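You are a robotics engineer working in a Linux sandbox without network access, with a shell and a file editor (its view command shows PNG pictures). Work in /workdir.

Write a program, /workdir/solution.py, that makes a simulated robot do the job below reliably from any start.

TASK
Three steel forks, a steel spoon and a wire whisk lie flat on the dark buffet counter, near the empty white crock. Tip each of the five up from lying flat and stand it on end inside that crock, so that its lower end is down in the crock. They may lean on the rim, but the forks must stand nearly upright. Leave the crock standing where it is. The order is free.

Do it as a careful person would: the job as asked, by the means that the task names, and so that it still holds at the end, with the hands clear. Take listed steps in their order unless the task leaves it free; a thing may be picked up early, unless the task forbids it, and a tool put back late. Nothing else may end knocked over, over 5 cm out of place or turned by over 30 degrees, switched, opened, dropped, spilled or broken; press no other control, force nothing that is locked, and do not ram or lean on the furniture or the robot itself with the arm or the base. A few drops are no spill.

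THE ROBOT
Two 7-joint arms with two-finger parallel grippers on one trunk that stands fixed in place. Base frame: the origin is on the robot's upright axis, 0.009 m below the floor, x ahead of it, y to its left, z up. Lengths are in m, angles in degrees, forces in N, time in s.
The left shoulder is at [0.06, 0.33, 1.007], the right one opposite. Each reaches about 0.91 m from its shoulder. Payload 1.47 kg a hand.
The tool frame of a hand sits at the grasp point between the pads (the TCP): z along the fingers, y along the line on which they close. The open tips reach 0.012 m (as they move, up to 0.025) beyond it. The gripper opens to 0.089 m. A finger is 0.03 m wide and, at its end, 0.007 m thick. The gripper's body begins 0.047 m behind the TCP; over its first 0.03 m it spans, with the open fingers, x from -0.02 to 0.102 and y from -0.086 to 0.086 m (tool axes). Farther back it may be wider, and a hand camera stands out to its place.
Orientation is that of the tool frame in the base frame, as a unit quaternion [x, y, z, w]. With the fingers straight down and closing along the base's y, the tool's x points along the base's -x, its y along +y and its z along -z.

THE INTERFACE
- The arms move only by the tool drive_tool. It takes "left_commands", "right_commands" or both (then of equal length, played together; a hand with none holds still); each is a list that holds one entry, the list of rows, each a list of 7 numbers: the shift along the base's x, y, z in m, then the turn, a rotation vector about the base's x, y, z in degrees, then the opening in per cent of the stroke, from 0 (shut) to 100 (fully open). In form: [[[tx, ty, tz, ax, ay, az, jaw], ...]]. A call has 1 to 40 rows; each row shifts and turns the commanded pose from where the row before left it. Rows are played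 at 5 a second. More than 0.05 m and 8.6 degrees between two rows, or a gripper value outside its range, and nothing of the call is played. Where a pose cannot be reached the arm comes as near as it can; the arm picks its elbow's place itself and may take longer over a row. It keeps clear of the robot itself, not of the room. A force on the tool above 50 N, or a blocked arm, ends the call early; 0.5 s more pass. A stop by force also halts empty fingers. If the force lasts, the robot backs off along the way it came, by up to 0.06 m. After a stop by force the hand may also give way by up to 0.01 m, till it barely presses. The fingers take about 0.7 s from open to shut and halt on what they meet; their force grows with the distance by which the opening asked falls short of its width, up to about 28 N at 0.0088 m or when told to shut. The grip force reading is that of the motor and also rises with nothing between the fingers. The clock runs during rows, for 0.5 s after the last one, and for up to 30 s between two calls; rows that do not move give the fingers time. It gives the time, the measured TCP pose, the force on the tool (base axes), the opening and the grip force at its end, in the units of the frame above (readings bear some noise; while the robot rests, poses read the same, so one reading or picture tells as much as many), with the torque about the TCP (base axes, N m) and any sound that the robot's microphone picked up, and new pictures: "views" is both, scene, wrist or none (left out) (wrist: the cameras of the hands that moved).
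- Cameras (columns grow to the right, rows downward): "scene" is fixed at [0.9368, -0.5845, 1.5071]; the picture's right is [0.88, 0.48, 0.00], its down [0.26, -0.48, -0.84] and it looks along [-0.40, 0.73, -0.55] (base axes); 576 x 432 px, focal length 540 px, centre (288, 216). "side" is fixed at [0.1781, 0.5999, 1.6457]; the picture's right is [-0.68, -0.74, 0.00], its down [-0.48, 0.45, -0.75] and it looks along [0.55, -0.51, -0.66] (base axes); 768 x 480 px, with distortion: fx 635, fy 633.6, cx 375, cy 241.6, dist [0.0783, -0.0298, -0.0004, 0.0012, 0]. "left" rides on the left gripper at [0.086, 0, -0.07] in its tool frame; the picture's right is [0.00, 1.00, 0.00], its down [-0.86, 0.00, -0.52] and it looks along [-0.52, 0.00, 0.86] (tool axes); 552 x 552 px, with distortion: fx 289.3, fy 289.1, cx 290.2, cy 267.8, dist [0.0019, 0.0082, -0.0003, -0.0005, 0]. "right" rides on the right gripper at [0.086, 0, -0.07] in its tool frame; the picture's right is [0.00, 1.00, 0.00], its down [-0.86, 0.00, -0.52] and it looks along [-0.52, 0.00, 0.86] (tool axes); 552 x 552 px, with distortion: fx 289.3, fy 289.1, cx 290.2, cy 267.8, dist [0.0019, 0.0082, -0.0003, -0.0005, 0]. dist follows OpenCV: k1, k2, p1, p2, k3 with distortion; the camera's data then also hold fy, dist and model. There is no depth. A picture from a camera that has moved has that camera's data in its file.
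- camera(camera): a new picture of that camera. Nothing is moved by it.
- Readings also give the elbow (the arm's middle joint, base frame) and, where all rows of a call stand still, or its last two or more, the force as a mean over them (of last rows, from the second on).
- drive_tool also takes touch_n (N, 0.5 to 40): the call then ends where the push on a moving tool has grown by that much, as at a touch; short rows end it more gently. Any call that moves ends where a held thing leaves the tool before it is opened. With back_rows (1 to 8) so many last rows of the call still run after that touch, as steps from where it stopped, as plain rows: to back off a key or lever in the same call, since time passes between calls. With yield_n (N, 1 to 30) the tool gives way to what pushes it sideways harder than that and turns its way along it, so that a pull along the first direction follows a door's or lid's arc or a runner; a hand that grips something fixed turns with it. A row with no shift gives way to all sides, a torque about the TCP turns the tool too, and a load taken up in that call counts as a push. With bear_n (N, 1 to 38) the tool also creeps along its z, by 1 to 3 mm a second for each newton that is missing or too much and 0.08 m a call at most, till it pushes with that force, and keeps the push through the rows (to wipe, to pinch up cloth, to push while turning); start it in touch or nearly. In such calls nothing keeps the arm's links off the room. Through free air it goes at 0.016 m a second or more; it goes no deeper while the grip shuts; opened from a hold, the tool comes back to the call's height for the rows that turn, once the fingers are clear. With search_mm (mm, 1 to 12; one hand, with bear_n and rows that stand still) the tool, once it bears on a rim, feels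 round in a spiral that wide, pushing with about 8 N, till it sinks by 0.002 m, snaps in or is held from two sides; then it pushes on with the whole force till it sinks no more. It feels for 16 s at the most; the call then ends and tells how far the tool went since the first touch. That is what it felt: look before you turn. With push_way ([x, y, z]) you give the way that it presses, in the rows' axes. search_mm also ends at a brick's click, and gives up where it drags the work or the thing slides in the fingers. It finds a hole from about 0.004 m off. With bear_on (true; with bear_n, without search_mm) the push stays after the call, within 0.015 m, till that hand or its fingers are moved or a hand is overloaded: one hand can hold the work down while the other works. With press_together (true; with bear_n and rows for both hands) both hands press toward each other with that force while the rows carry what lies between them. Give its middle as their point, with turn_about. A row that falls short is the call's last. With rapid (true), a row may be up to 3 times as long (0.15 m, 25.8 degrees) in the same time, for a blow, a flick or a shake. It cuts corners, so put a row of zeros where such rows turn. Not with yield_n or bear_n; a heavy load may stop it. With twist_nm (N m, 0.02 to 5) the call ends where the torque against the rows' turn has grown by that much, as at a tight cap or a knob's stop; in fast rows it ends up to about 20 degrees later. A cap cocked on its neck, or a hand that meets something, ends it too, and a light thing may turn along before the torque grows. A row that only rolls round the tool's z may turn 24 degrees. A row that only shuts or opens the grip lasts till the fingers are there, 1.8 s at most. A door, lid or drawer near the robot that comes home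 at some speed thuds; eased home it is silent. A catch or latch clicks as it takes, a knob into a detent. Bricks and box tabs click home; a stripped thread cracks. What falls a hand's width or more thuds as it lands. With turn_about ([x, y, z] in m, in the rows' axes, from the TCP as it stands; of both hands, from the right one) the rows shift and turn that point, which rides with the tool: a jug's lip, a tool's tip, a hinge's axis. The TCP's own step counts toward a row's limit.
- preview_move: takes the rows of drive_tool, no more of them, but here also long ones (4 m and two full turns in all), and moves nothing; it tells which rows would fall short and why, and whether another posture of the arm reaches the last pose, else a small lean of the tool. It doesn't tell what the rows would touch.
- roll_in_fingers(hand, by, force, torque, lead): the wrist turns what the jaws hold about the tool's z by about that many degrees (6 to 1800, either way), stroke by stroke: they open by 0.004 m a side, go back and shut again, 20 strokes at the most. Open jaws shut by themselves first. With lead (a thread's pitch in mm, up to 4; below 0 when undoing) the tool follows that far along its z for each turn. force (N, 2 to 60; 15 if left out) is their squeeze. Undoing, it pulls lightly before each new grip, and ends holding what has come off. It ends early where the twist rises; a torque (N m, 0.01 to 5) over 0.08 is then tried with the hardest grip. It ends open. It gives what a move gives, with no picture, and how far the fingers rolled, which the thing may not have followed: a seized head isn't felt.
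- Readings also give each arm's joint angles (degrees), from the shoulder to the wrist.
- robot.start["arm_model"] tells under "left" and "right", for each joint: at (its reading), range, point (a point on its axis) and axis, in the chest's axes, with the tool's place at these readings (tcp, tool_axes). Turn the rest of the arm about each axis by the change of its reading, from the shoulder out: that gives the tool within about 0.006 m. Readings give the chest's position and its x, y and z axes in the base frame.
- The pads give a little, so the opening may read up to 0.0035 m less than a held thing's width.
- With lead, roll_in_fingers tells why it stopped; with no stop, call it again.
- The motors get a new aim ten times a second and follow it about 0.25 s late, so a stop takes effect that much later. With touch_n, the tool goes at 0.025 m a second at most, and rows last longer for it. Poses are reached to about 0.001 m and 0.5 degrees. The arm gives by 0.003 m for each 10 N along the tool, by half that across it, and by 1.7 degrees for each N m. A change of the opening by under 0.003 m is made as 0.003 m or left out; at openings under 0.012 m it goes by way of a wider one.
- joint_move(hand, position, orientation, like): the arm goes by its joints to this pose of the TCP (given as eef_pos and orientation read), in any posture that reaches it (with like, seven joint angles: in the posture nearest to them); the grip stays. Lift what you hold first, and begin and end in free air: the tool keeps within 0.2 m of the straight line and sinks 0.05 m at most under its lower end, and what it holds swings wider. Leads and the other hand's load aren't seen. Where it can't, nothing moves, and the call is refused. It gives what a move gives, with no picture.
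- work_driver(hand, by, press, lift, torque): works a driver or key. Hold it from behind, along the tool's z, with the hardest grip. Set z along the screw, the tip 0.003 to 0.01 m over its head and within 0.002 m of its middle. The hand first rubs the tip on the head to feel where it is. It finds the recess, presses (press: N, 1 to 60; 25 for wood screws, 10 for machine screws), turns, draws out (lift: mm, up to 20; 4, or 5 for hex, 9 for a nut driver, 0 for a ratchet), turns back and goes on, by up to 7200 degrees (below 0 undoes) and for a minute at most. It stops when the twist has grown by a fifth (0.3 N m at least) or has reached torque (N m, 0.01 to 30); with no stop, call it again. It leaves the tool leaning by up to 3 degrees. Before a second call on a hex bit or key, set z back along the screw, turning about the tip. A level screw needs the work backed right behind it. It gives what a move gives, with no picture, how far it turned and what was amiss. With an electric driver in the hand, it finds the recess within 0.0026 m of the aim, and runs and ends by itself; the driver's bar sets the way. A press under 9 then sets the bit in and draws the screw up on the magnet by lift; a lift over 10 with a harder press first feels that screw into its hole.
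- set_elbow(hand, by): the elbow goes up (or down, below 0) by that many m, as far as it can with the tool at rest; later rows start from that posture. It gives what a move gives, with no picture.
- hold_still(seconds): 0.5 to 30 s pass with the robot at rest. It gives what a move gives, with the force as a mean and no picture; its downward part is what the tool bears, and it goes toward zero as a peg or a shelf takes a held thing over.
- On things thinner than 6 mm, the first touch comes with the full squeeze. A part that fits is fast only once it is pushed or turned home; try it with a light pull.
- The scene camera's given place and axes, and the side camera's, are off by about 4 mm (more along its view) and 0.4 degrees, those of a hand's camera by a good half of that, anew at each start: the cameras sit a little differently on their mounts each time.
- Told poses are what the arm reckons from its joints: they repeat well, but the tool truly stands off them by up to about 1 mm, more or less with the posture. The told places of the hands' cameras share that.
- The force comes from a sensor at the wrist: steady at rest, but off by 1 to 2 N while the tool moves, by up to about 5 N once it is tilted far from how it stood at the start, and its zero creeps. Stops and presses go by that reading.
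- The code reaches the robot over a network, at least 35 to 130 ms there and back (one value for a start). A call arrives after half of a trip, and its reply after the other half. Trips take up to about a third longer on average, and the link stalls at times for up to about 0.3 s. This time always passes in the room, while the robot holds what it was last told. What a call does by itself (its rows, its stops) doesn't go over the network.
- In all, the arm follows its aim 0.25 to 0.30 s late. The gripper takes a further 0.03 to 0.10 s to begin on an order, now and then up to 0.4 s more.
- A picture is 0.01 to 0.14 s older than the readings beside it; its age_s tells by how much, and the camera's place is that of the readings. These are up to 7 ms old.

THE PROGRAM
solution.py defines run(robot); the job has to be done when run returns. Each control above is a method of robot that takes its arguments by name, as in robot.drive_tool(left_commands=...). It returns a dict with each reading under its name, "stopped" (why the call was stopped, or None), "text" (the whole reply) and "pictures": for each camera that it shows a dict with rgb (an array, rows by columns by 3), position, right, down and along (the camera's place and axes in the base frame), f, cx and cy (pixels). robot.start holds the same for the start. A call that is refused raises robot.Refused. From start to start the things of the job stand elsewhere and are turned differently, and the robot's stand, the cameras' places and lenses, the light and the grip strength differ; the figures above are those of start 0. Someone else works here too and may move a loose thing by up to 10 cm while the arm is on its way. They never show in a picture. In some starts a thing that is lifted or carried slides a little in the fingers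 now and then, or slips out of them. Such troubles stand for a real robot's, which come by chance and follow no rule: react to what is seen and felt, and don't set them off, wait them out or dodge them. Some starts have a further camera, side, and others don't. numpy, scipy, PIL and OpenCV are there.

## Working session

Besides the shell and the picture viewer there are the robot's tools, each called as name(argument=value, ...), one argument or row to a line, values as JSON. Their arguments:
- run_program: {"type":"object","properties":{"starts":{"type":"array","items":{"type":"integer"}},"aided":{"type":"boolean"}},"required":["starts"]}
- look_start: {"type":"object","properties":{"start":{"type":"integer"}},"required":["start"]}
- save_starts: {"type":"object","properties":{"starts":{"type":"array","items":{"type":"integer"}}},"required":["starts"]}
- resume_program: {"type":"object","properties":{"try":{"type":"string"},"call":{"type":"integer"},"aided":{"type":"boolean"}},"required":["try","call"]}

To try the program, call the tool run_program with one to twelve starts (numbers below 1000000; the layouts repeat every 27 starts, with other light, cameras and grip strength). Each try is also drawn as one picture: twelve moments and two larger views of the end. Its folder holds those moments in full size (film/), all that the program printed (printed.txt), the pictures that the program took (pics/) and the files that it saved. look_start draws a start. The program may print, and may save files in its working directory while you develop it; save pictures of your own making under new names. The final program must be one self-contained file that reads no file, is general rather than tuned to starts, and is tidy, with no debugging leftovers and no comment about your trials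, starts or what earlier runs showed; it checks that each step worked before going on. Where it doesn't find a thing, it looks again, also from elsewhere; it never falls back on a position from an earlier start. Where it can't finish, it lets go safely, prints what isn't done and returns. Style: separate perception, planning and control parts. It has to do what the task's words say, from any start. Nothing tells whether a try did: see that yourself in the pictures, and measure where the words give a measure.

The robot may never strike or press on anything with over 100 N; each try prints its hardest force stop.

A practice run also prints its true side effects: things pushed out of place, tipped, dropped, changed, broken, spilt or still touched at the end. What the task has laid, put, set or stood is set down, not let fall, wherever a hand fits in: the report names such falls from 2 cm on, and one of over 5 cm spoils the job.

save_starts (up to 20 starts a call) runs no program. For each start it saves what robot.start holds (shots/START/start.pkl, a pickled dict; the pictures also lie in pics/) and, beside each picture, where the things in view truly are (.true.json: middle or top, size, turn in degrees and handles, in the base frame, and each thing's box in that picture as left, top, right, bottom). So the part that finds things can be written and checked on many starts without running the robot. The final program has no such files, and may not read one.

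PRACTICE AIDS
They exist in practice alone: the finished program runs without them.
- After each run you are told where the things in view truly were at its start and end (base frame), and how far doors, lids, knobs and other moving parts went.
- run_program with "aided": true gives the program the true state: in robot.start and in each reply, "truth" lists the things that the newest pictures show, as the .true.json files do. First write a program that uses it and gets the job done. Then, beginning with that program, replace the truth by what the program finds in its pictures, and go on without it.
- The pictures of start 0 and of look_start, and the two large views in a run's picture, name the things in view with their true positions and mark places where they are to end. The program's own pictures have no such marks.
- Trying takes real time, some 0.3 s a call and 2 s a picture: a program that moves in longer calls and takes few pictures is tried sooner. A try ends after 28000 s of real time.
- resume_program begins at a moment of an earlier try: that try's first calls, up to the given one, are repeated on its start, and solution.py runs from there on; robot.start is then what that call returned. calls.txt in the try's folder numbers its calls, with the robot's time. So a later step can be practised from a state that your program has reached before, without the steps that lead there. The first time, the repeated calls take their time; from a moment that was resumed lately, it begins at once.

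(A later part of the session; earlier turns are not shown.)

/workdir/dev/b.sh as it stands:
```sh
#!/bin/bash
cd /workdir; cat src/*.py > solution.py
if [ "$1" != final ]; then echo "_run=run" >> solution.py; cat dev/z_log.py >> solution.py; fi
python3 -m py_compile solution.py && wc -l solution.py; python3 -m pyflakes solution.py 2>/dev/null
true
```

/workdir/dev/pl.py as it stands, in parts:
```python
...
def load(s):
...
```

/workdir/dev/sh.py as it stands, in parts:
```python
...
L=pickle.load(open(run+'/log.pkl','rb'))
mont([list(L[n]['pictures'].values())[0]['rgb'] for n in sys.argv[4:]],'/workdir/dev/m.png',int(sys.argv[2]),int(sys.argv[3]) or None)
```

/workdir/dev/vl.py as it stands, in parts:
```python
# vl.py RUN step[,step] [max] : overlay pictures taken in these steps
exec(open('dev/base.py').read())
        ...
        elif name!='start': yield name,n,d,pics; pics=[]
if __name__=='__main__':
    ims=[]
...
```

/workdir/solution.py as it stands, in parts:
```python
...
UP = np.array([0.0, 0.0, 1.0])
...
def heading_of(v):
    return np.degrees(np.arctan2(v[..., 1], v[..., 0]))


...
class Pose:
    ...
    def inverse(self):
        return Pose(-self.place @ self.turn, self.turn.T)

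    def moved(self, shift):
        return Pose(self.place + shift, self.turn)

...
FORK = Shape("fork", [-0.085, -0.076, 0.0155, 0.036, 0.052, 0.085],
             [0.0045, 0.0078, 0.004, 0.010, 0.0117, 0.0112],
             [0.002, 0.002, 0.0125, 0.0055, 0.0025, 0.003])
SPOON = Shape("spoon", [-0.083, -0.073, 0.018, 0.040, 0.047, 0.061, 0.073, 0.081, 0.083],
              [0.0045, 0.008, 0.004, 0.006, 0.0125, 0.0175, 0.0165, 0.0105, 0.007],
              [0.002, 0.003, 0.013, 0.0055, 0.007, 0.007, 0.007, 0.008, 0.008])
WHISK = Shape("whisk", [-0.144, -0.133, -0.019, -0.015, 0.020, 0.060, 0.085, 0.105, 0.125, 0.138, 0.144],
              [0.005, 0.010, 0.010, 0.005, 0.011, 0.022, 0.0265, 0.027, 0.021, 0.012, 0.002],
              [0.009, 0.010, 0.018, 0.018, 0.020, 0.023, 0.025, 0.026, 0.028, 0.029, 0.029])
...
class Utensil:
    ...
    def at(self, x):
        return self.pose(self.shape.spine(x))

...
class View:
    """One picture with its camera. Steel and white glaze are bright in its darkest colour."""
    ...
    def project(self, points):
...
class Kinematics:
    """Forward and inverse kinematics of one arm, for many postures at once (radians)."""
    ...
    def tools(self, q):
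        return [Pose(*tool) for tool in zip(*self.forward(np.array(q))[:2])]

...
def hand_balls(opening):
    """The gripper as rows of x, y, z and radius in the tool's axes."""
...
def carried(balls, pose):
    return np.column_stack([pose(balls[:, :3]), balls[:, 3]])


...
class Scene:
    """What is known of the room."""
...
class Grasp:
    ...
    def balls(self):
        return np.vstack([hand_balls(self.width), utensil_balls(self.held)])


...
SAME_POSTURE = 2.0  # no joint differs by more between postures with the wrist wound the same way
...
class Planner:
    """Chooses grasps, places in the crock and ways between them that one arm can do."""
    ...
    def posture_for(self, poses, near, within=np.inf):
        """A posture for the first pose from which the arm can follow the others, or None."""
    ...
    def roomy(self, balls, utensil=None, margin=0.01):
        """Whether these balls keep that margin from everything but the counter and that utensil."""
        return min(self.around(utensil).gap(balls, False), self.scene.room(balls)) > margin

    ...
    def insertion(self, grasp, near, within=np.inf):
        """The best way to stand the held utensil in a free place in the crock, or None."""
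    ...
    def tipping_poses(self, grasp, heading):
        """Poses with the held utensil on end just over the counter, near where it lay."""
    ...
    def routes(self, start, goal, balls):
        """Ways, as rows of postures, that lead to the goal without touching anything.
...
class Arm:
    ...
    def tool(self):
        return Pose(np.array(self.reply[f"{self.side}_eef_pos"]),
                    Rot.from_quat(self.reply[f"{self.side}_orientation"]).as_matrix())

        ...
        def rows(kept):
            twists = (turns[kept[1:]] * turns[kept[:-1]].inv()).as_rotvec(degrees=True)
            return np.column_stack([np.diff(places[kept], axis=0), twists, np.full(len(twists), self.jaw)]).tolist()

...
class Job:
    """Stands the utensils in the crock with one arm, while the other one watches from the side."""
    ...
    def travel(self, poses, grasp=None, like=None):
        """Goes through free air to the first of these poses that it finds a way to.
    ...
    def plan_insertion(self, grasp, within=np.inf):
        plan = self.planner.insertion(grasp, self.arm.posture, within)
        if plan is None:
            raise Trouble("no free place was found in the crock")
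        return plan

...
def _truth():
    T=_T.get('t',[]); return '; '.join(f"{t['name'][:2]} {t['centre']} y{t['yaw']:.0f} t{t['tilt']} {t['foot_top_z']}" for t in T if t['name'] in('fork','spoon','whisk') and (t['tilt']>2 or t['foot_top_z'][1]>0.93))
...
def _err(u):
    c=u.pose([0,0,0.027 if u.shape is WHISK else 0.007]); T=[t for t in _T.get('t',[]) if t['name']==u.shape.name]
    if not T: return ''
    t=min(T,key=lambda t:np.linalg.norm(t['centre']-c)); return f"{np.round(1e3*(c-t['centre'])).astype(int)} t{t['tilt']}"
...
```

```bash
cd /workdir; export OMP_NUM_THREADS=1 OPENBLAS_NUM_THREADS=1; cat > dev/t22.py <<'EOF'
import sys,pickle,numpy as np
sys.path.insert(0,'/workdir'); import solution as S
from solution import *
np.set_printoptions(precision=3,suppress=True,linewidth=200)
for RUN,C,q0 in (('029_start1005',248,[20, 14, 22, 134, 79, -32, -50]),('029_start1020',209,[-4, 27, 58, 127, 84, -49, -60])):
    R=pickle.load(open(f'runs/{RUN}/log.pkl','rb')); st=R[0][2]
    d=[x for n,c,x in R if n=='pick' and c==C][0]
    SH={'fork':FORK,'spoon':SPOON,'whisk':WHISK}; U=lambda t:Utensil(SH[t[0]],Pose(t[1],t[2]),t[3])
    K=Kinematics(st,'left'); sc=Scene(Pose(*d['counter']),d['crock'],[],[U(t) for t in d['standing']],np.array([[0.55,-0.32,1.27,0.1]]))
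    P=Planner(K,sc); q=d['q']; tool=K.tools([q])[0]
    held=U(d['held'][0][0]); g=Grasp(tool.moved(-0.03*UP),Utensil(FORK,tool.inverse()@held.pose),-0.074,0.036)
    plan=P.insertion(g,q); print(P.dbg,np.degrees(plan.posture))
    poses=[p for p in P.tipping_poses(g,heading_of(plan.way_in[0].turn[:,2])) if P.roomy(carried(g.balls(),p))]
    for p in poses:
        goal=P.posture_for([p],plan.posture,SAME_POSTURE)
        if goal is None: continue
        way=next(P.routes(q,goal,g.balls()),None)
        if way is None: continue
        for w,t in zip(way,K.tools(way)): print(np.degrees(w).round(), t.place, 'tip',t(g.held.at(0.085))-sc.crock)
        break
EOF
python dev/t22.py
```

```text
[-125, 50, 8, 75, 8, 0] [  34.5     34.578  -11.163   56.759  -39.139   63.19  -105.155]
[ 20.  14.  22. 134.  79. -32. -50.] [0.547 0.142 0.896] tip [-0.103  0.006  0.034]
[ 17.  11.  21. 139.  68. -27. -47.] [0.551 0.145 0.896] tip [-0.101 -0.009  0.035]
[ 14.   9.  21. 141.  58. -23. -45.] [0.555 0.148 0.897] tip [-0.1   -0.023  0.034]
[ 10.   8.  22. 142.  50. -20. -46.] [0.56  0.151 0.898] tip [-0.1   -0.036  0.032]
[  7.   7.  23. 142.  46. -16. -51.] [0.565 0.154 0.899] tip [-0.102 -0.047  0.028]
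[  3.   7.  25. 140.  47. -11. -60.] [0.571 0.157 0.903] tip [-0.104 -0.059  0.027]
[  0.   6.  26. 138.  49.  -5. -71.] [0.577 0.159 0.909] tip [-0.109 -0.07   0.028]
[ -2.   6.  26. 136.  52.  -0. -82.] [0.584 0.161 0.914] tip [-0.115 -0.082  0.028]
[ -4.   6.  26. 133.  55.   5. -93.] [0.591 0.163 0.917] tip [-0.122 -0.092  0.029]
[  -5.    7.   25.  131.   55.    9. -102.] [0.599 0.164 0.921] tip [-0.129 -0.101  0.03 ]
[  -3.    7.   22.  129.   54.   12. -110.] [0.606 0.165 0.925] tip [-0.136 -0.108  0.03 ]
[  -1.    8.   18.  127.   51.   15. -114.] [0.614 0.165 0.931] tip [-0.142 -0.112  0.031]
[   2.    8.   15.  125.   46.   17. -117.] [0.621 0.164 0.94 ] tip [-0.147 -0.114  0.032]
[   4.    8.   11.  123.   39.   19. -117.] [0.627 0.163 0.95 ] tip [-0.152 -0.114  0.032]
[   7.    8.    8.  121.   32.   21. -116.] [0.634 0.161 0.962] tip [-0.156 -0.112  0.033]
[  10.    8.    6.  119.   23.   23. -115.] [0.64  0.159 0.974] tip [-0.158 -0.108  0.033]
[  13.    8.    3.  116.   15.   26. -113.] [0.646 0.156 0.987] tip [-0.159 -0.102  0.033]
[  15.    8.    1.  113.    6.   28. -111.] [0.651 0.152 0.999] tip [-0.159 -0.095  0.033]
[  18.    9.   -1.  110.   -2.   31. -109.] [0.655 0.148 1.011] tip [-0.158 -0.086  0.033]
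[  21.   10.   -3.  108.  -10.   34. -106.] [0.66  0.143 1.021] tip [-0.155 -0.075  0.033]
[  24.   11.   -4.  105.  -18.   37. -104.] [0.663 0.138 1.03 ] tip [-0.151 -0.063  0.032]
[  27.   12.   -5.  102.  -26.   40. -102.] [0.667 0.133 1.036] tip [-0.146 -0.05   0.032]
[  30.   13.   -6.  100.  -34.   44. -100.] [0.67  0.128 1.041] tip [-0.14  -0.037  0.031]
[ 33.  15.  -7.  97. -41.  48. -98.] [0.673 0.122 1.043] tip [-0.133 -0.023  0.031]
[ 36.  18.  -8.  95. -48.  52. -95.] [0.675 0.116 1.042] tip [-0.126 -0.008  0.03 ]
[123, -40, 8, 75, 8, 4] [ -1.371  29.643   9.979  64.581  38.405  52.915 112.838]
[ -4.  27.  58. 127.  84. -49. -60.] [0.526 0.083 0.904] tip [-0.122 -0.039  0.033]
[ -4.  25.  57. 128.  82. -46. -52.] [0.53  0.08  0.905] tip [-0.118 -0.033  0.035]
[ -4.  23.  55. 129.  80. -42. -43.] [0.534 0.077 0.906] tip [-0.114 -0.028  0.034]
[ -4.  21.  54. 130.  77. -39. -33.] [0.538 0.075 0.907] tip [-0.111 -0.023  0.032]
[ -4.  20.  52. 131.  74. -35. -24.] [0.543 0.072 0.909] tip [-0.108 -0.018  0.029]
[ -4.  17.  51. 132.  73. -32. -17.] [0.547 0.07  0.916] tip [-0.105 -0.014  0.03 ]
[ -4.  15.  49. 132.  72. -28.  -9.] [0.552 0.068 0.924] tip [-0.103 -0.01   0.031]
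[ -3.  13.  48. 131.  72. -24.  -3.] [0.557 0.067 0.933] tip [-0.101 -0.008  0.032]
[ -3.  11.  46. 131.  71. -20.   3.] [0.562 0.065 0.943] tip [-0.1   -0.006  0.033]
[ -3.   9.  43. 130.  72. -16.   9.] [0.567 0.065 0.953] tip [-0.099 -0.004  0.033]
[ -2.   8.  41. 129.  72. -12.  14.] [0.573 0.064 0.963] tip [-0.098 -0.004  0.034]
[ -1.   6.  38. 128.  72.  -8.  20.] [0.578 0.064 0.973] tip [-0.098 -0.004  0.034]
[ -0.   5.  36. 127.  71.  -4.  26.] [0.584 0.064 0.982] tip [-0.098 -0.006  0.034]
[  1.   5.  33. 127.  70.  -1.  32.] [0.59  0.065 0.992] tip [-0.099 -0.008  0.034]
[  2.   4.  30. 125.  69.   2.  39.] [0.596 0.065 1.001] tip [-0.1   -0.01   0.034]
[  3.   4.  28. 124.  66.   6.  46.] [0.602 0.066 1.01 ] tip [-0.101 -0.013  0.034]
[  4.   4.  25. 123.  64.   9.  53.] [0.608 0.068 1.018] tip [-0.104 -0.016  0.034]
[  5.   4.  22. 121.  61.  12.  61.] [0.615 0.069 1.025] tip [-0.106 -0.019  0.033]
[  6.   4.  20. 119.  59.  15.  69.] [0.622 0.07  1.032] tip [-0.11  -0.022  0.033]
[  7.   5.  17. 117.  56.  18.  76.] [0.629 0.072 1.038] tip [-0.114 -0.026  0.033]
[  8.   6.  15. 115.  54.  21.  84.] [0.636 0.074 1.043] tip [-0.118 -0.029  0.032]
[  9.   7.  13. 113.  51.  24.  91.] [0.644 0.075 1.046] tip [-0.123 -0.033  0.032]
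[ 10.   8.  10. 110.  49.  27.  99.] [0.651 0.077 1.049] tip [-0.128 -0.036  0.031]
[ 11.  10.   8. 108.  47.  29. 106.] [0.659 0.079 1.051] tip [-0.133 -0.04   0.031]
[ 12.  12.   6. 105.  45.  32. 114.] [0.666 0.081 1.051] tip [-0.138 -0.043  0.03 ]
```

```bash
cd /workdir; cat > dev/z_t22.py <<'EOF'

def _t22(RUN,C):
    global _run
    def _run(robot):
        R=pickle.load(open(f'/workdir/runs/{RUN}/log.pkl','rb')); st=R[0][2]
        for k in('arm_model','chest position','chest axes'): robot.start.setdefault(k,st[k])
        d=[x for n,c,x in R if n=='pick' and c==C][0]
        SH={'fork':FORK,'spoon':SPOON,'whisk':WHISK}; U=lambda t:Utensil(SH[t[0]],Pose(t[1],t[2]),t[3])
        j=Job(robot); j.arm,j.watcher=j.arms; j.arm.jaw=0
        j.scene=Scene(Pose(*d['counter']),d['crock'],[],[U(t) for t in d['standing']],carried(hand_balls(Arm.STROKE)+[0,0,0,0.04],j.watcher.tool))
        j.planner=Planner(j.arm.kinematics,j.scene); tool=j.arm.tool
        held=U(d['held'][0][0]); g=Grasp(tool.moved(-0.03*UP),Utensil(FORK,tool.inverse()@held.pose),-0.074,0.036)
        plan=j.plan_insertion(g)
        play=Arm.play
        def p2(self,rows,**o):
            for i in range(0,len(rows),3):
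                s=play(self,rows[i:i+3],views='wrist')
                print('# err',_err(Utensil(FORK,self.tool@g.held.pose)),_truth())
                if s: return s
        Arm.play=p2
        j.travel(j.planner.tipping_poses(g, heading_of(plan.way_in[0].turn[:, 2])), g, plan.posture)
EOF
dev/b.sh; cat dev/z_t22.py >> solution.py; echo "_t22('029_start1005',248)" >> solution.py; grep -n '_run' solution.py | head
```

```text
1425 solution.py
1367:_run=run
1422:    try: _run(spy)
1428:    global _run
1429:    def _run(robot):
```

resume_program(
  try="029_start1005",
  call=248,
  aided=true,
)

```text
start 1005: the program ran to its end; ended at 482 s after 7 calls; force stops 0; side effects: none; picture: runs/030_start1005/film.png
truly, at the start (base frame, m): fork middle [0.645, 0.095, 0.852], turned -4.0 degrees; fork middle [0.649, 0.165, 0.852], turned -4.0 degrees; fork middle [0.669, 0.237, 0.852], turned -8.0 degrees; spoon middle [0.636, 0.006, 0.852], turned -4.0 degrees; cutlery crock middle [0.811, 0.13, 0.913], turned 76.0 degrees; whisk middle [0.742, 0.358, 0.872], turned 151.0 degrees; serving tongs middle [0.581, -0.276, 0.888], turned -90.0 degrees
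truly, at the end (base frame, m): fork middle [0.8, 0.171, 0.935], turned -70.0 degrees; fork middle [0.675, 0.162, 0.852], turned -83.0 degrees; fork middle [0.77, 0.14, 0.935], turned -14.0 degrees; spoon middle [0.834, 0.099, 0.933], turned 119.0 degrees; cutlery crock middle [0.811, 0.13, 0.913], turned 76.0 degrees; whisk middle [0.842, 0.151, 0.995], turned 21.0 degrees; cereal cabinet drawer middle [0.771, 0.185, 0.705], slid to 0.0358 (shut 0.0, open 0.4); granola dispenser knob middle [0.971, 0.114, 1.045], turned to -0.0 degrees (shut 0.0, open 360.0); bread loaf middle [0.686, -0.2, 0.909], turned -91.0 degrees; oat rings dispenser knob middle [0.983, 0.304, 1.045], turned to -0.0 degrees (shut 0.0, open 360.0); cereal-side toaster cancel button middle [0.813, -0.176, 0.883], slid to -0.0 (shut 0.0, open 0.002); serving tongs middle [0.581, -0.276, 0.888], turned -90.0 degrees; bread loaf middle [0.674, -0.376, 0.909], turned -91.0 degrees; butter portion middle [0.895, -0.502, 1.192], turned -94.0 degrees; granola dispenser middle [1.012, 0.111, 1.1], turned -94.0 degrees; bread board middle [0.63, -0.285, 0.859], turned -90.0 degrees
truly, parts that move: milk jug lid turns from 0 (shut) to 85 (open) degrees: -0 at the start, -0 to -0 on the way, -0 at the end; cereal cabinet drawer slides from 0 (shut) to 400 (open) mm: 35.8 at the start, 35.8 to 35.8 on the way, 35.8 at the end; cereal-side toaster cancel button slides from 0 (shut) to 2 (open) mm: -0 at the start, -0 to -0 on the way, -0 at the end; cereal-side toaster browning dial turns from 0 (shut) to 250 (open) degrees: 100 at the start, 100 to 100 on the way, 100 at the end; granola dispenser knob turns from 0 (shut) to 360 (open) degrees: -0 at the start, -0 to -0 on the way, -0 at the end; oat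 rings dispenser knob turns from 0 (shut) to 360 (open) degrees: -0 at the start, -0 to -0 on the way, -0 at the end; corn flakes dispenser knob turns from 0 (shut) to 360 (open) degrees: -0 at the start, -0 to -0 on the way, -0 at the end; cereal-side toaster lever slides from 0 (shut) to 76 (open) mm: -0 at the start, -0 to -0 on the way, -0 at the end
```

```bash
cd /workdir; grep -v '^$' runs/030_start1005/printed.txt | cut -c1-260
```

```text
      0      > wh [0.842, 0.151, 0.995] y21 t74; sp [0.834, 0.099, 0.933] y119 t81; fo [0.625, 0.138, 0.882] y-2 t3; fo [0.8, 0.171, 0.935] y-70 t98; cu [0.811, 0.13, 0.913] y76 t0; fo [0.77, 0.14, 0.935] y-14 t98
      2 drive l {'views': 'wrist'} t 474.9 [0.554, 0.147, 0.8969] F [-0.2, 0.2, -0.6] w 0.0166 q [14, 10, 22, 141, 61, -24, -46]  
      0      > fo [0.63, 0.129, 0.882] y-13 t4
# err [2 1 4] t4 fo [0.8, 0.171, 0.935] y-70 t98 [0.85, 1.02]; fo [0.63, 0.129, 0.882] y-13 t4 [0.872, 0.893]; fo [0.77, 0.14, 0.935] y-14 t98 [0.85, 1.02]; sp [0.834, 0.099, 0.933] y119 t81 [0.85, 1.016]; wh [0.842, 0.151, 0.995] y21 t74 [0.849, 1.141]
      3 drive l {'views': 'wrist'} t 476.3 [0.5715, 0.1578, 0.9029] F [-0.3, 0.6, -0.9] w 0.0166 q [6, 6, 21, 141, 40, -10, -55]  
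      0      > fo [0.637, 0.117, 0.881] y-33 t13
# err [2 0 4] t13 fo [0.8, 0.171, 0.935] y-70 t98 [0.85, 1.02]; fo [0.637, 0.117, 0.881] y-33 t13 [0.867, 0.895]; fo [0.77, 0.14, 0.935] y-14 t98 [0.85, 1.02]; sp [0.834, 0.099, 0.933] y119 t81 [0.85, 1.016]; wh [0.842, 0.151, 0.995] y21 t74 [0.849, 1.141]
      4 drive l {'views': 'wrist'} t 477.8 [0.592, 0.1636, 0.9175] F [-0.2, -0.1, -0.3] w 0.0166 q [-26, 8, 48, 134, 44, 3, -86]  
      0      > fo [0.64, 0.104, 0.891] y-54 t20
# err [1 0 3] t20 fo [0.8, 0.171, 0.935] y-70 t98 [0.85, 1.02]; fo [0.64, 0.104, 0.891] y-54 t20 [0.87, 0.912]; fo [0.77, 0.14, 0.935] y-14 t98 [0.85, 1.02]; sp [0.834, 0.099, 0.933] y119 t81 [0.85, 1.016]; wh [0.842, 0.151, 0.995] y21 t74 [0.849, 1.141]
      5 drive l {'views': 'wrist'} t 479.1 [0.6151, 0.165, 0.9324] F [-0.1, -0.2, -0.3] w 0.0166 q [-32, 11, 49, 128, 38, 11, -106]  
      0      > fo [0.644, 0.098, 0.899] y-71 t34
# err [ 0 -3  4] t34 fo [0.8, 0.171, 0.935] y-70 t98 [0.85, 1.02]; fo [0.644, 0.098, 0.899] y-71 t34 [0.866, 0.931]; fo [0.77, 0.14, 0.935] y-14 t98 [0.85, 1.02]; sp [0.834, 0.099, 0.933] y119 t81 [0.85, 1.016]; wh [0.842, 0.151, 0.995] y21 t74 [0.849, 1.141]
      6 drive l {'views': 'wrist'} t 480.6 [0.6355, 0.1617, 0.9649] F [0.0, 0.0, -0.2] w 0.0166 q [-26, 10, 42, 122, 16, 19, -106]  
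      0      > fo [0.651, 0.098, 0.917] y-83 t47
# err [-2 -3  4] t47 fo [0.8, 0.171, 0.935] y-70 t98 [0.85, 1.02]; fo [0.651, 0.098, 0.917] y-83 t47 [0.868, 0.967]; fo [0.77, 0.14, 0.935] y-14 t98 [0.85, 1.02]; sp [0.834, 0.099, 0.933] y119 t81 [0.85, 1.016]; wh [0.842, 0.151, 0.995] y21 t74 [0.849, 1.141]
      7 drive l {'views': 'wrist'} t 482.1 [0.6514, 0.1512, 1.002] F [-0.1, 0.1, 0.0] w 0.0 q [-18, 10, 36, 112, -8, 29, -101]  stopped in row 3 (left hand): the held thing left the tool; the commanded pose is now the 
      0      > fo [0.675, 0.162, 0.852] y-83 t0
# err [-19 -64  89] t0 fo [0.8, 0.171, 0.935] y-70 t98 [0.85, 1.02]; fo [0.77, 0.14, 0.935] y-14 t98 [0.85, 1.02]; sp [0.834, 0.099, 0.933] y119 t81 [0.85, 1.016]; wh [0.842, 0.151, 0.995] y21 t74 [0.849, 1.141]
# CRASH Traceback (most recent call last):
  File "solution.py", line 1422, in run
    try: _run(spy)
         ~~~~^^^^^
  File "solution.py", line 1446, in _run
    j.travel(j.planner.tipping_poses(g, heading_of(plan.way_in[0].turn[:, 2])), g, plan.posture)
    ~~~~~~~~^^^^^^^^^^^^^^^^^^^^^^^^^^^^^^^^^^^^^^^^^^^^^^^^^^^^^^^^^^^^^^^^^^^^^^^^^^^^^^^^^^^^
  File "solution.py", line 1104, in travel
    if arm.glide(way) if gliding else arm.swing(planner.stops(way, balls)):
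       ~~~~~~~~~^^^^^
  File "solution.py", line 1024, in glide
    raise Trouble(stopped or "the arm fell short")
<run_path>.Trouble: stopped in row 3 (left hand): the held thing left the tool; the commanded pose is now the measured one
```

```bash
cd /workdir; sed -i "s/^        plan=j.plan_insertion(g)/        j.scene.standing=[]; plan=j.plan_insertion(g); print('#',j.planner.dbg)/" dev/z_t22.py; sed -i "s/,_truth())$/)/" dev/z_t22.py; dev/b.sh; cat dev/z_t22.py >> solution.py; echo "_t22('029_start1005',248)" >> solution.py
```

```text
1425 solution.py
```

resume_program(
  try="029_start1005",
  call=248,
  aided=true,
)

```text
start 1005: the program ran to its end; ended at 486 s after 9 calls; force stops 0; side effects: crock fork7 is still touched; picture: runs/031_start1005/film.png
truly, at the start (base frame, m): fork middle [0.645, 0.095, 0.852], turned -4.0 degrees; fork middle [0.649, 0.165, 0.852], turned -4.0 degrees; fork middle [0.669, 0.237, 0.852], turned -8.0 degrees; spoon middle [0.636, 0.006, 0.852], turned -4.0 degrees; cutlery crock middle [0.811, 0.13, 0.913], turned 76.0 degrees; whisk middle [0.742, 0.358, 0.872], turned 151.0 degrees; serving tongs middle [0.581, -0.276, 0.888], turned -90.0 degrees
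truly, at the end (base frame, m): fork middle [0.8, 0.171, 0.935], turned -70.0 degrees; fork middle [0.686, 0.124, 0.961], turned 127.0 degrees; fork middle [0.77, 0.14, 0.935], turned -14.0 degrees; spoon middle [0.834, 0.099, 0.933], turned 119.0 degrees; cutlery crock middle [0.811, 0.13, 0.913], turned 76.0 degrees; whisk middle [0.842, 0.151, 0.995], turned 21.0 degrees; granola dispenser knob middle [0.971, 0.114, 1.045], turned to -0.0 degrees (shut 0.0, open 360.0); oat rings dispenser knob middle [0.983, 0.304, 1.045], turned to -0.0 degrees (shut 0.0, open 360.0); cereal cabinet drawer middle [0.771, 0.185, 0.705], slid to 0.0358 (shut 0.0, open 0.4); bread loaf middle [0.686, -0.2, 0.909], turned -91.0 degrees; cereal-side toaster cancel button middle [0.813, -0.176, 0.883], slid to -0.0 (shut 0.0, open 0.002); granola dispenser middle [1.012, 0.111, 1.1], turned -94.0 degrees; serving tongs middle [0.581, -0.276, 0.888], turned -90.0 degrees; bread loaf middle [0.674, -0.376, 0.909], turned -91.0 degrees; butter portion middle [0.895, -0.502, 1.192], turned -94.0 degrees; bread board middle [0.63, -0.285, 0.859], turned -90.0 degrees
truly, parts that move: cereal cabinet drawer slides from 0 (shut) to 400 (open) mm: 35.8 at the start, 35.8 to 35.8 on the way, 35.8 at the end; cereal-side toaster cancel button slides from 0 (shut) to 2 (open) mm: -0 at the start, -0 to -0 on the way, -0 at the end; granola dispenser knob turns from 0 (shut) to 360 (open) degrees: -0 at the start, -0 to -0 on the way, -0 at the end; cereal-side toaster browning dial turns from 0 (shut) to 250 (open) degrees: 100 at the start, 100 to 100 on the way, 100 at the end; oat rings dispenser knob turns from 0 (shut) to 360 (open) degrees: -0 at the start, -0 to -0 on the way, -0 at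 the end
```

```bash
cd /workdir; grep -v '^$' runs/031_start1005/printed.txt | cut -c1-260
```

```text
# [125, -50, 8, 75, 8, 0]
      0      > sp [0.834, 0.099, 0.933] y119 t81; cu [0.811, 0.13, 0.913] y76 t0; fo [0.77, 0.14, 0.935] y-14 t98; fo [0.625, 0.138, 0.882] y-2 t3; fo [0.8, 0.171, 0.935] y-70 t98; wh [0.842, 0.151, 0.995] y21 t74
      2 drive l {'views': 'wrist'} t 474.9 [0.5527, 0.1369, 0.8982] F [0.0, 0.2, -0.7] w 0.0166 q [17, 12, 23, 135, 76, -27, -38]  
      0      > fo [0.631, 0.138, 0.882] y4 t10
# err [2 2 4] t10
      3 drive l {'views': 'wrist'} t 476.3 [0.5668, 0.1295, 0.9146] F [-0.1, 0.0, -0.7] w 0.0166 q [12, 9, 24, 134, 75, -16, -20]  
      0      > fo [0.642, 0.138, 0.89] y13 t29
# err [2 4 3] t29
      4 drive l {'views': 'wrist'} t 478.4 [0.5834, 0.1258, 0.9455] F [0.0, 0.3, -0.5] w 0.0166 q [21, 4, 9, 132, 72, -2, 0]  
      0      > fo [0.653, 0.138, 0.908] y20 t47
# err [2 3 3] t47
      5 drive l {'views': 'wrist'} t 480.5 [0.6011, 0.1246, 0.978] F [0.1, -0.2, -0.1] w 0.0166 q [19, 2, 5, 128, 68, 10, 22]  
      0      > fo [0.662, 0.135, 0.927] y23 t64
# err [2 4 2] t64
      6 drive l {'views': 'wrist'} t 481.9 [0.623, 0.1262, 1.0096] F [-0.1, -0.4, -0.1] w 0.0166 q [16, 3, 2, 122, 62, 21, 45]  
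      0      > fo [0.671, 0.131, 0.945] y26 t77
# err [2 4 1] t77
      7 drive l {'views': 'wrist'} t 483.3 [0.6489, 0.131, 1.0325] F [0.0, 0.1, -0.4] w 0.0166 q [14, 7, -1, 113, 57, 33, 69]  
      0      > fo [0.679, 0.127, 0.957] y27 t86
# err [1 5 1] t86
      8 drive l {'views': 'wrist'} t 484.6 [0.6739, 0.136, 1.0418] F [-0.1, -0.2, 0.0] w 0.0166 q [12, 13, -3, 103, 53, 43, 92]  
      0      > fo [0.685, 0.125, 0.962] y46 t89
# err [0 3 0] t89
      9 drive l {'views': 'wrist'} t 485.6 [0.6808, 0.1371, 1.0418] F [-0.2, -0.1, -0.1] w 0.0166 q [12, 14, -4, 100, 52, 46, 98]  
      0      > fo [0.686, 0.124, 0.961] y127 t88
# err [1 3 1] t88
```

```bash
cd /workdir; sed -i "s/j.scene.standing=\[\]; //; s/range(0,len(rows),3)/range(0,len(rows),1)/; s/rows\[i:i+3\]/rows[i:i+1]/" dev/z_t22.py; dev/b.sh; cat dev/z_t22.py >> solution.py; echo "_t22('029_start1005',248)" >> solution.py
```

```text
1425 solution.py
```

resume_program(
  try="029_start1005",
  call=248,
  aided=true,
)

```text
start 1005: the program ran to its end; ended at 499 s after 27 calls; force stops 0; side effects: crock fork7 is still touched; picture: runs/032_start1005/film.png
truly, at the start (base frame, m): fork middle [0.645, 0.095, 0.852], turned -4.0 degrees; fork middle [0.649, 0.165, 0.852], turned -4.0 degrees; fork middle [0.669, 0.237, 0.852], turned -8.0 degrees; spoon middle [0.636, 0.006, 0.852], turned -4.0 degrees; cutlery crock middle [0.811, 0.13, 0.913], turned 76.0 degrees; whisk middle [0.742, 0.358, 0.872], turned 151.0 degrees; serving tongs middle [0.581, -0.276, 0.888], turned -90.0 degrees
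truly, at the end (base frame, m): fork middle [0.8, 0.171, 0.935], turned -70.0 degrees; fork middle [0.687, 0.122, 0.962], turned -147.0 degrees; fork middle [0.77, 0.14, 0.935], turned -14.0 degrees; spoon middle [0.834, 0.099, 0.933], turned 119.0 degrees; cutlery crock middle [0.811, 0.13, 0.913], turned 76.0 degrees; whisk middle [0.842, 0.151, 0.995], turned 21.0 degrees; granola dispenser knob middle [0.971, 0.114, 1.045], turned to -0.0 degrees (shut 0.0, open 360.0); bread loaf middle [0.686, -0.2, 0.909], turned -91.0 degrees; cereal cabinet drawer middle [0.771, 0.185, 0.705], slid to 0.0358 (shut 0.0, open 0.4); cereal-side toaster cancel button middle [0.813, -0.176, 0.883], slid to -0.0 (shut 0.0, open 0.002); oat rings dispenser knob middle [0.983, 0.304, 1.045], turned to -0.0 degrees (shut 0.0, open 360.0); serving tongs middle [0.581, -0.276, 0.888], turned -90.0 degrees; granola dispenser middle [1.012, 0.111, 1.1], turned -94.0 degrees; bread loaf middle [0.674, -0.376, 0.909], turned -91.0 degrees; butter portion middle [0.895, -0.502, 1.192], turned -94.0 degrees; cereal-side toaster browning dial middle [0.805, -0.236, 0.883], turned to 100.0 degrees (shut 0.0, open 250.0)
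truly, parts that move: cereal cabinet drawer slides from 0 (shut) to 400 (open) mm: 35.8 at the start, 35.8 to 35.8 on the way, 35.8 at the end; cereal-side toaster cancel button slides from 0 (shut) to 2 (open) mm: -0 at the start, -0 to -0 on the way, -0 at the end; granola dispenser knob turns from 0 (shut) to 360 (open) degrees: -0 at the start, -0 to -0 on the way, -0 at the end; oat rings dispenser knob turns from 0 (shut) to 360 (open) degrees: -0 at the start, -0 to -0 on the way, -0 at the end; cereal-side toaster browning dial turns from 0 (shut) to 250 (open) degrees: 100 at the start, 100 to 100 on the way, 100 at the end
```

```bash
cd /workdir; grep -v '^$' runs/032_start1005/printed.txt | grep -v '   0  ' | cut -c1-160 | paste - - | sed 's/{.*}//' | cut -c1-200 | head -32
```

```text
# [-125, 50, 8, 75, 8, 0]	      2 drive l  t 474.4 [0.547, 0.1432, 0.8951] F [-0.1, 0.0, -0.7] w 0.0166 q [19, 13, 22, 136, 76, -31, -49]  
# err [2 2 4] t3	      3 drive l  t 475.4 [0.5498, 0.1448, 0.8961] F [0.0, -0.3, -0.3] w 0.0166 q [17, 12, 22, 138, 71, -28, -48]  
# err [3 1 3] t3	      4 drive l  t 476.4 [0.5541, 0.1477, 0.8961] F [0.0, 0.3, -0.8] w 0.0166 q [14, 10, 22, 141, 61, -24, -46]  
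# err [3 2 3] t4	      5 drive l  t 477.3 [0.5587, 0.1506, 0.8975] F [-0.3, -0.2, -0.5] w 0.0166 q [11, 8, 22, 142, 54, -20, -48]  
# err [2 1 4] t6	      6 drive l  t 478.2 [0.5645, 0.1543, 0.8988] F [-0.3, -0.2, -0.6] w 0.0166 q [8, 7, 21, 142, 46, -15, -51]  
# err [2 1 4] t10	      7 drive l  t 479.1 [0.5711, 0.1569, 0.9034] F [-0.1, 0.0, -0.6] w 0.0166 q [7, 6, 20, 141, 42, -10, -56]  
# err [2 1 4] t13	      8 drive l  t 480.0 [0.5777, 0.1592, 0.9092] F [-0.1, -0.1, -0.5] w 0.0166 q [-6, 6, 31, 139, 44, -5, -67]  
# err [2 1 3] t16	      9 drive l  t 481.0 [0.5847, 0.1625, 0.9134] F [0.0, 0.3, -0.4] w 0.0166 q [-22, 7, 45, 137, 42, -1, -76]  
# err [2 0 3] t18	      10 drive l  t 481.9 [0.592, 0.1634, 0.9174] F [0.1, -0.1, -0.2] w 0.0166 q [-28, 8, 49, 134, 44, 3, -87]  
# err [1 1 3] t20	      11 drive l  t 483.0 [0.5999, 0.1649, 0.9213] F [-0.1, 0.0, -0.4] w 0.0166 q [-30, 9, 49, 132, 42, 6, -93]  
# err [2 0 3] t23	      12 drive l  t 483.9 [0.6074, 0.1653, 0.9261] F [-0.3, 0.2, -0.3] w 0.0166 q [-32, 10, 50, 130, 40, 9, -100]  
# err [1 0 3] t27	      13 drive l  t 484.8 [0.6143, 0.1653, 0.9326] F [0.0, -0.2, -0.5] w 0.0166 q [-32, 10, 49, 128, 36, 11, -105]  
# err [1 0 3] t30	      14 drive l  t 485.8 [0.6222, 0.1645, 0.9415] F [-0.2, -0.3, -0.1] w 0.0166 q [-31, 11, 48, 126, 30, 14, -106]  
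# err [0 0 3] t34	      15 drive l  t 486.7 [0.6288, 0.1635, 0.9523] F [0.3, 0.2, -0.3] w 0.0166 q [-29, 11, 45, 124, 23, 17, -106]  
# err [0 0 3] t39	      16 drive l  t 487.6 [0.6357, 0.1609, 0.9649] F [0.1, 0.1, -0.3] w 0.0166 q [-27, 10, 43, 121, 16, 19, -106]  
# err [ 0 -1  3] t43	      17 drive l  t 488.7 [0.6413, 0.1592, 0.9771] F [-0.3, -0.2, -0.4] w 0.0166 q [-24, 10, 40, 119, 8, 22, -105]  
# err [ 0 -1  2] t48	      18 drive l  t 489.6 [0.6472, 0.1556, 0.99] F [0.2, 0.2, -0.1] w 0.0166 q [-22, 10, 38, 116, 0, 25, -103]  
# err [ 0 -1  2] t52	      19 drive l  t 490.7 [0.6515, 0.1507, 1.0018] F [0.0, 0.0, -0.4] w 0.0166 q [-19, 10, 37, 113, -9, 29, -101]  
# err [-1 -1  2] t56	      20 drive l  t 491.8 [0.6564, 0.1466, 1.0132] F [-0.1, 0.0, -0.5] w 0.0166 q [-16, 11, 35, 110, -17, 32, -100]  
# err [-1  0  2] t61	      21 drive l  t 492.8 [0.6603, 0.142, 1.0236] F [0.0, 0.1, -0.6] w 0.0166 q [-12, 12, 34, 106, -25, 37, -97]  
# err [-1 -1  1] t66	      22 drive l  t 493.7 [0.6653, 0.1377, 1.0321] F [0.1, 0.2, -0.6] w 0.0166 q [-9, 13, 32, 103, -33, 41, -96]  
# err [-1 -1  1] t71	      23 drive l  t 494.7 [0.6682, 0.1317, 1.0382] F [0.0, -0.1, -0.5] w 0.0166 q [-5, 14, 31, 100, -41, 46, -94]  
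# err [-1  0  1] t75	      24 drive l  t 495.8 [0.6706, 0.125, 1.0418] F [0.1, 0.2, -0.8] w 0.0166 q [-1, 16, 30, 97, -48, 51, -92]  
# err [-1  0  1] t80	      25 drive l  t 496.7 [0.6735, 0.121, 1.0428] F [0.5, -0.1, -1.1] w 0.0166 q [2, 18, 30, 96, -54, 55, -91]  
# err [-1  0  0] t84	      26 drive l  t 497.6 [0.6747, 0.1182, 1.0427] F [-0.3, 0.3, -1.2] w 0.0166 q [5, 19, 29, 95, -58, 57, -90]  
# err [-2  0 -1] t87	      27 drive l  t 498.6 [0.675, 0.1157, 1.0422] F [0.1, 0.2, -1.2] w 0.0166 q [6, 20, 29, 94, -60, 59, -90]  
# err [-2  0  0] t88	
```

```bash
cd /workdir; cat dev/vl.py; cat > dev/cr.py <<'EOF'
# crop pictures of a run round a place: cr.py RUN x y z half calls...
import sys,pickle,numpy as np,cv2
sys.path.insert(0,'/workdir')
from solution import *
def crops(RUN,p,half,calls):
    R=pickle.load(open(f'/workdir/runs/{RUN}/log.pkl','rb')); out=[]
    for n,c,r in R:
        if n=='pic' and c in calls:
            pic=r['pictures'][r['side']]; v=View(pic); u=v.project(np.array(p)); h=half*pic['f']/np.linalg.norm(v.origin-p)
            M=np.array([[200/h,0,200-200/h*u[0]],[0,200/h,200-200/h*u[1]]]); im=cv2.warpAffine(pic['rgb'],M,(400,400),flags=cv2.INTER_CUBIC)
            cv2.putText(im,str(c),(5,20),0,0.6,(255,255,0),1); out.append(im)
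    return np.hstack(out)
if __name__=='__main__':
    a=sys.argv; cv2.imwrite('/workdir/dev/m.png',crops(a[1],list(map(float,a[2:5])),float(a[5]),list(map(int,a[6:])))[...,::-1])
EOF
cd dev; python -c "
from cr import *
cv2.imwrite('m.png',np.vstack([crops('029_start1005',[0.752,0.147,0.85],0.13,[255,263,267]),crops('029_start1020',[0.725,0.079,0.86],0.13,[217,230,238])])[...,::-1])"
```

```text
# vl.py RUN step[,step] [max] : overlay pictures taken in these steps
exec(open('dev/base.py').read())
def U_(t): return Utensil(SH[t[0]],Pose(t[1],t[2]),t[3])
def steps(run):
    R=pickle.load(open(glob.glob(f'runs/{run}/log.pkl')[0],'rb')); pics=[]
    for name,n,d in R:
        if name=='pic': pics.append(d)
        elif name!='start': yield name,n,d,pics; pics=[]
if __name__=='__main__':
    ims=[]
    for run in sys.argv[1].split(','):
      for name,n,d,pics in steps(run):
        if name in sys.argv[2].split(',') or str(n) in sys.argv[2].split(','):
            us=[U_(t) for t in d['lying']+d['standing']]+[U_(t[0]) for t in d['held'] if name!='aim']
            for p in pics:
                im=draw(vw(p),us if not os.environ.get('RAW') else [],d['crock'] if not os.environ.get('RAW') else None); cv2.putText(im,f'{run} {name} {n}',(5,545),0,0.6,(255,255,0),2); ims.append(im)
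    sl=eval('slice(%s)'%(sys.argv[3] if len(sys.argv)>3 else 12))
    ims=ims[sl]; mont(ims,'dev/m.png',4 if len(ims)>6 else 3 if len(ims)>4 else 2,460 if len(ims)>6 else None)
```

View /workdir/dev/m.png

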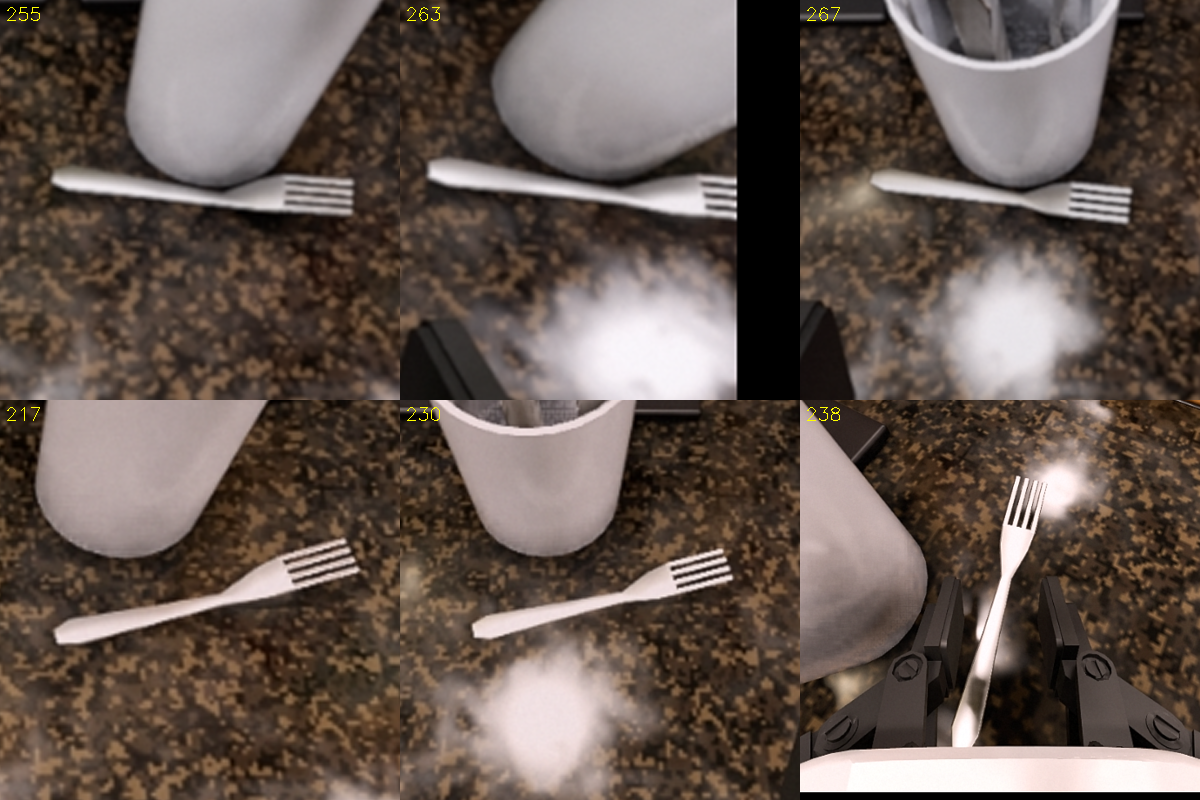

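```bash
cd /workdir; grep -v '^$' runs/029_start1007/printed.txt | grep -E '^#|^Look' | cut -c1-250 | head -40; grep -v '^$' runs/029_start1007/printed.txt | grep -B32 -A3 'no free way' | cut -c1-200
```

```text
# survey crock [ 0.6995 -0.4446  0.8475] edge 0.248 -47 w [0.784, -0.214, 0.847] -72 s0.68 | s [0.516, -0.504, 0.847] -44 s0.86 | f [0.532, -0.383, 0.847] 124 s0.85 | f [0.716, -0.312, 0.847] -44 s0.84 | f [0.576, -0.312, 0.847] -47 s0.79
# pick s [0.517, -0.504, 0.853] -44 s0.86 aim 0.84 st -0.002 w 0.0116 
# pick s [0.457, -0.398, 0.853] -48 s0.00 aim 0.89 st -0.072 w 0.0168 
# inspect True crock [0. 0. 0] score 0.00 shift [-0.  0. -0] turn [0. 0. 0] err 
# confirm [-45, -40, 12, 75, 0, 0] dz 1 0.9, [0 0 0] s
Looking again: the whisk is no longer where it was
# survey crock [ 0.6995 -0.4446  0.8526] edge 0.248 -47 w [0.871, -0.163, 0.853] -51 s0.60 | f [0.533, -0.383, 0.853] 125 s0.88 | f [0.718, -0.312, 0.853] -44 s0.76 | f [0.577, -0.313, 0.853] -47 s0.70
Looking again: the fingers missed the whisk
# survey crock [ 0.6995 -0.4446  0.8526] edge 0.248 -47 w [0.876, -0.164, 0.853] -51 s0.63 | f [0.576, -0.313, 0.853] -47 s0.86 | f [0.532, -0.384, 0.853] 124 s0.84 | f [0.716, -0.312, 0.853] -45 s0.83
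# pick w [0.873, -0.16, 0.853] -52 s0.63 aim 0.83 st -0.080 w 0.0204 
# pick w [0.804, -0.185, 0.853] -73 s0.00 aim 0.98 st 0.040 w 0.0404 
# inspect True crock [0. 0. 0] score 0.00 shift [0. 0. 0] turn [0. 0. 0] err 
# confirm [45, 30, 13, 75, 0, 0] dz 0 0.65, [ -8 -11 -14] s | w
# pick f [0.575, -0.31, 0.853] -47 s0.86 aim 0.92 st -0.002 w 0.0112 
# pick f [0.559, -0.303, 0.853] -47 s0.00 aim 0.87 st -0.074 w 0.0168 
# inspect True crock [0. 0. 0] score 0.00 shift [ 0. -0.  0] turn [0. 0. 0] err 
# confirm [125, -50, 8, 75, 0, 0] dz 2 0.82, [0 0 0] s | w | f
# pick f [0.531, -0.381, 0.853] 124 s0.84 aim 0.94 st -0.002 w 0.0108 
# pick f [0.513, -0.34, 0.853] -46 s0.00 aim 0.90 st -0.074 w 0.0168 
# inspect True crock [0. 0. 0] score 0.00 shift [-0.  0. -0] turn [0. 0. 0] err 
# confirm [123, -40, 8, 75, 0, 4] dz 11 0.77, [0 0 0] s | w | f | f
# pick f [0.716, -0.311, 0.853] -45 s0.83 aim 0.84 st -0.002 w 0.0112 
# pick f [0.602, -0.26, 0.853] -47 s0.00 aim 0.85 st -0.074 w 0.0168 
# inspect True crock [0. 0. 0] score 0.00 shift [-0.  0. -0] turn [0. 0. 0] err 
# inspect True crock [0. 0. 0] score 0.00 shift [-0.  0. -0] turn [0. 0. 0] err 
# inspect True crock [0. 0. 0] score 0.00 shift [-0.  0. -0] turn [0. 0. 0] err 
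# inspect True crock [0. 0. 0] score 0.00 shift [-0.  0. -0] turn [0. 0. 0] err 
# inspect True crock [0. 0. 0] score 0.00 shift [-0.  0. -0] turn [0. 0. 0] err 
Looking again: no free way was found for the arm
# survey crock [ 0.6995 -0.4446  0.8526] edge 0.248 -47 
Looking again: nothing that is left can be taken
# survey crock [ 0.6995 -0.4446  0.8526] edge 0.248 -47 
Looking again: nothing that is left can be taken
# survey crock [ 0.6995 -0.4446  0.8526] edge 0.248 -47 
Looking again: nothing that is left can be taken
# survey crock [ 0.6995 -0.4446  0.8526] edge 0.248 -47 
Looking again: nothing that is left can be taken
# survey crock [ 0.6995 -0.4446  0.8526] edge 0.248 -47 
Looking again: nothing that is left can be taken
      252 drive r {'views': 'wrist'} t 486.3 [0.5454, -0.2013, 0.9] F [-0.3, -0.2, 0.3] w 0.0356 q [22, 8, 8, 127, -62, 53, 120]  
      253 drive r {'touch_n': 3} t 488.3 [0.548, -0.2019, 0.8698] F [0.2, 0.3, -0.3] w 0.0356 q [22, 12, 8, 128, -66, 51, 125]  
      254 drive r {} t 490.1 [0.5479, -0.2019, 0.8698] F [0.0, 0.2, 0.0] w 0.0168 q [22, 12, 8, 128, -66, 51, 125]  
      255 drive r {} t 491.4 [0.5479, -0.2017, 0.8735] F [0.1, -0.1, -0.6] w 0.0168 q [22, 11, 8, 128, -66, 51, 125]  
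      256 drive r {} t 492.8 [0.5475, -0.202, 0.9008] F [0.0, -0.1, -0.8] w 0.0168 q [22, 8, 8, 127, -62, 53, 121]  
# pick f [0.602, -0.26, 0.853] -47 s0.00 aim 0.85 st -0.074 w 0.0168 
      258 drive r {} t 499.2 [0.5962, -0.266, 1.047] F [-0.5, 0.2, -0.6] w 0.0168 q [18, -4, 1, 121, -53, 50, -90]  
      260 drive r {} t 503.1 [0.6867, -0.4065, 1.1678] F [-0.3, -0.1, -0.5] w 0.0168 q [12, 5, -12, 94, -36, 49, -123]  
      261 drive l {'views': 'wrist'} t 504.0 [0.6401, 0.0673, 1.2654] F [-1.2, 1.8, -1.0] w 0.0888 q [-1, 23, 9, 63, 61, 84, -82]  
# inspect True crock [0. 0. 0] score 0.00 shift [-0.  0. -0] turn [0. 0. 0] err 
      262 drive r {'touch_n': 2} t 509.5 [0.686, -0.4056, 1.0624] F [0.1, 0.1, 0.3] w 0.0168 q [12, 7, -13, 108, -47, 36, -109]  stopped in row 24 (right hand): the force on the tool changed by as muc
      263 drive r {} t 512.3 [0.6865, -0.4065, 1.1662] F [0.0, 0.0, -0.8] w 0.0168 q [11, 5, -11, 95, -36, 49, -123]  
      265 drive r {} t 514.1 [0.6877, -0.4073, 1.1674] F [-0.1, 0.3, -0.3] w 0.0168 q [11, 6, -11, 94, -36, 49, -123]  
      266 drive l {'views': 'wrist'} t 514.9 [0.6401, 0.0674, 1.2654] F [-1.1, 1.8, -0.9] w 0.0888 q [-1, 23, 9, 63, 61, 84, -82]  
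# inspect True crock [0. 0. 0] score 0.00 shift [-0.  0. -0] turn [0. 0. 0] err 
      267 drive r {'touch_n': 2} t 520.5 [0.6858, -0.4063, 1.0622] F [0.0, 0.1, 0.3] w 0.0168 q [11, 7, -13, 108, -47, 36, -108]  stopped in row 24 (right hand): the force on the tool changed by as mu
      268 drive r {} t 523.3 [0.6873, -0.4076, 1.166] F [-0.2, 0.3, -1.0] w 0.0168 q [10, 5, -10, 95, -37, 49, -122]  
      270 drive r {} t 525.0 [0.6873, -0.4075, 1.1669] F [-0.4, -0.3, -0.4] w 0.0168 q [10, 5, -10, 95, -37, 49, -122]  
      271 drive l {'views': 'wrist'} t 525.9 [0.6401, 0.0674, 1.2654] F [-1.2, 1.8, -0.9] w 0.0888 q [-1, 23, 9, 63, 61, 84, -82]  
# inspect True crock [0. 0. 0] score 0.00 shift [-0.  0. -0] turn [0. 0. 0] err 
      272 drive r {'touch_n': 2} t 531.4 [0.6858, -0.4059, 1.062] F [-0.1, -0.2, 0.0] w 0.0168 q [10, 7, -12, 108, -47, 36, -109]  stopped in row 24 (right hand): the force on the tool changed by as m
      273 drive r {} t 534.2 [0.6867, -0.4068, 1.1663] F [0.2, -0.1, -0.3] w 0.0168 q [10, 5, -10, 95, -37, 49, -123]  
      275 drive r {} t 536.2 [0.6898, -0.4065, 1.1676] F [0.0, 0.1, -0.5] w 0.0168 q [8, 3, -10, 99, -30, 41, -135]  
      276 drive l {'views': 'wrist'} t 537.0 [0.64, 0.0673, 1.2654] F [-1.2, 1.8, -1.0] w 0.0888 q [-1, 23, 9, 63, 61, 84, -82]  
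# inspect True crock [0. 0. 0] score 0.00 shift [-0.  0. -0] turn [0. 0. 0] err 
      277 drive r {'touch_n': 2} t 542.5 [0.6892, -0.406, 1.0619] F [0.1, 0.2, 0.3] w 0.0168 q [7, 6, -11, 112, -42, 26, -122]  stopped in row 24 (right hand): the force on the tool changed by as much
      278 drive r {} t 545.3 [0.6891, -0.4056, 1.1667] F [0.1, 0.1, -0.8] w 0.0168 q [7, 3, -9, 100, -31, 40, -135]  
      280 drive r {} t 547.2 [0.6868, -0.4078, 1.1671] F [-0.6, 0.0, -0.3] w 0.0168 q [9, 5, -9, 95, -36, 49, -123]  
      281 drive l {'views': 'wrist'} t 548.1 [0.6401, 0.0674, 1.2654] F [-1.2, 1.7, -1.0] w 0.0888 q [-1, 23, 9, 63, 61, 84, -82]  
# inspect True crock [0. 0. 0] score 0.00 shift [-0.  0. -0] turn [0. 0. 0] err 
      282 drive r {'touch_n': 2} t 553.6 [0.6862, -0.4068, 1.0619] F [0.0, 0.0, 0.3] w 0.0168 q [8, 7, -10, 108, -47, 36, -109]  stopped in row 25 (right hand): the force on the tool changed by as muc
      283 drive r {} t 556.7 [0.6872, -0.407, 1.1664] F [-0.2, -0.1, -0.6] w 0.0168 q [8, 5, -8, 94, -37, 49, -123]  
Looking again: no free way was found for the arm
      284 drive r {'touch_n': 2} t 563.5 [0.6871, -0.4073, 1.0621] F [-0.3, -0.3, 0.6] w 0.0168 q [8, 8, -9, 107, -46, 37, -110]  stopped in row 23 (right hand): the force on the tool changed by as mu
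      285 drive r {} t 564.9 [0.6871, -0.4073, 1.0621] F [-0.2, 0.0, -0.1] w 0.0364 q [8, 8, -9, 107, -46, 37, -110]  
      286 drive r {} t 566.6 [0.6871, -0.4073, 1.0621] F [-0.3, 0.1, -0.3] w 0.0888 q [8, 8, -9, 107, -46, 37, -110]  
```

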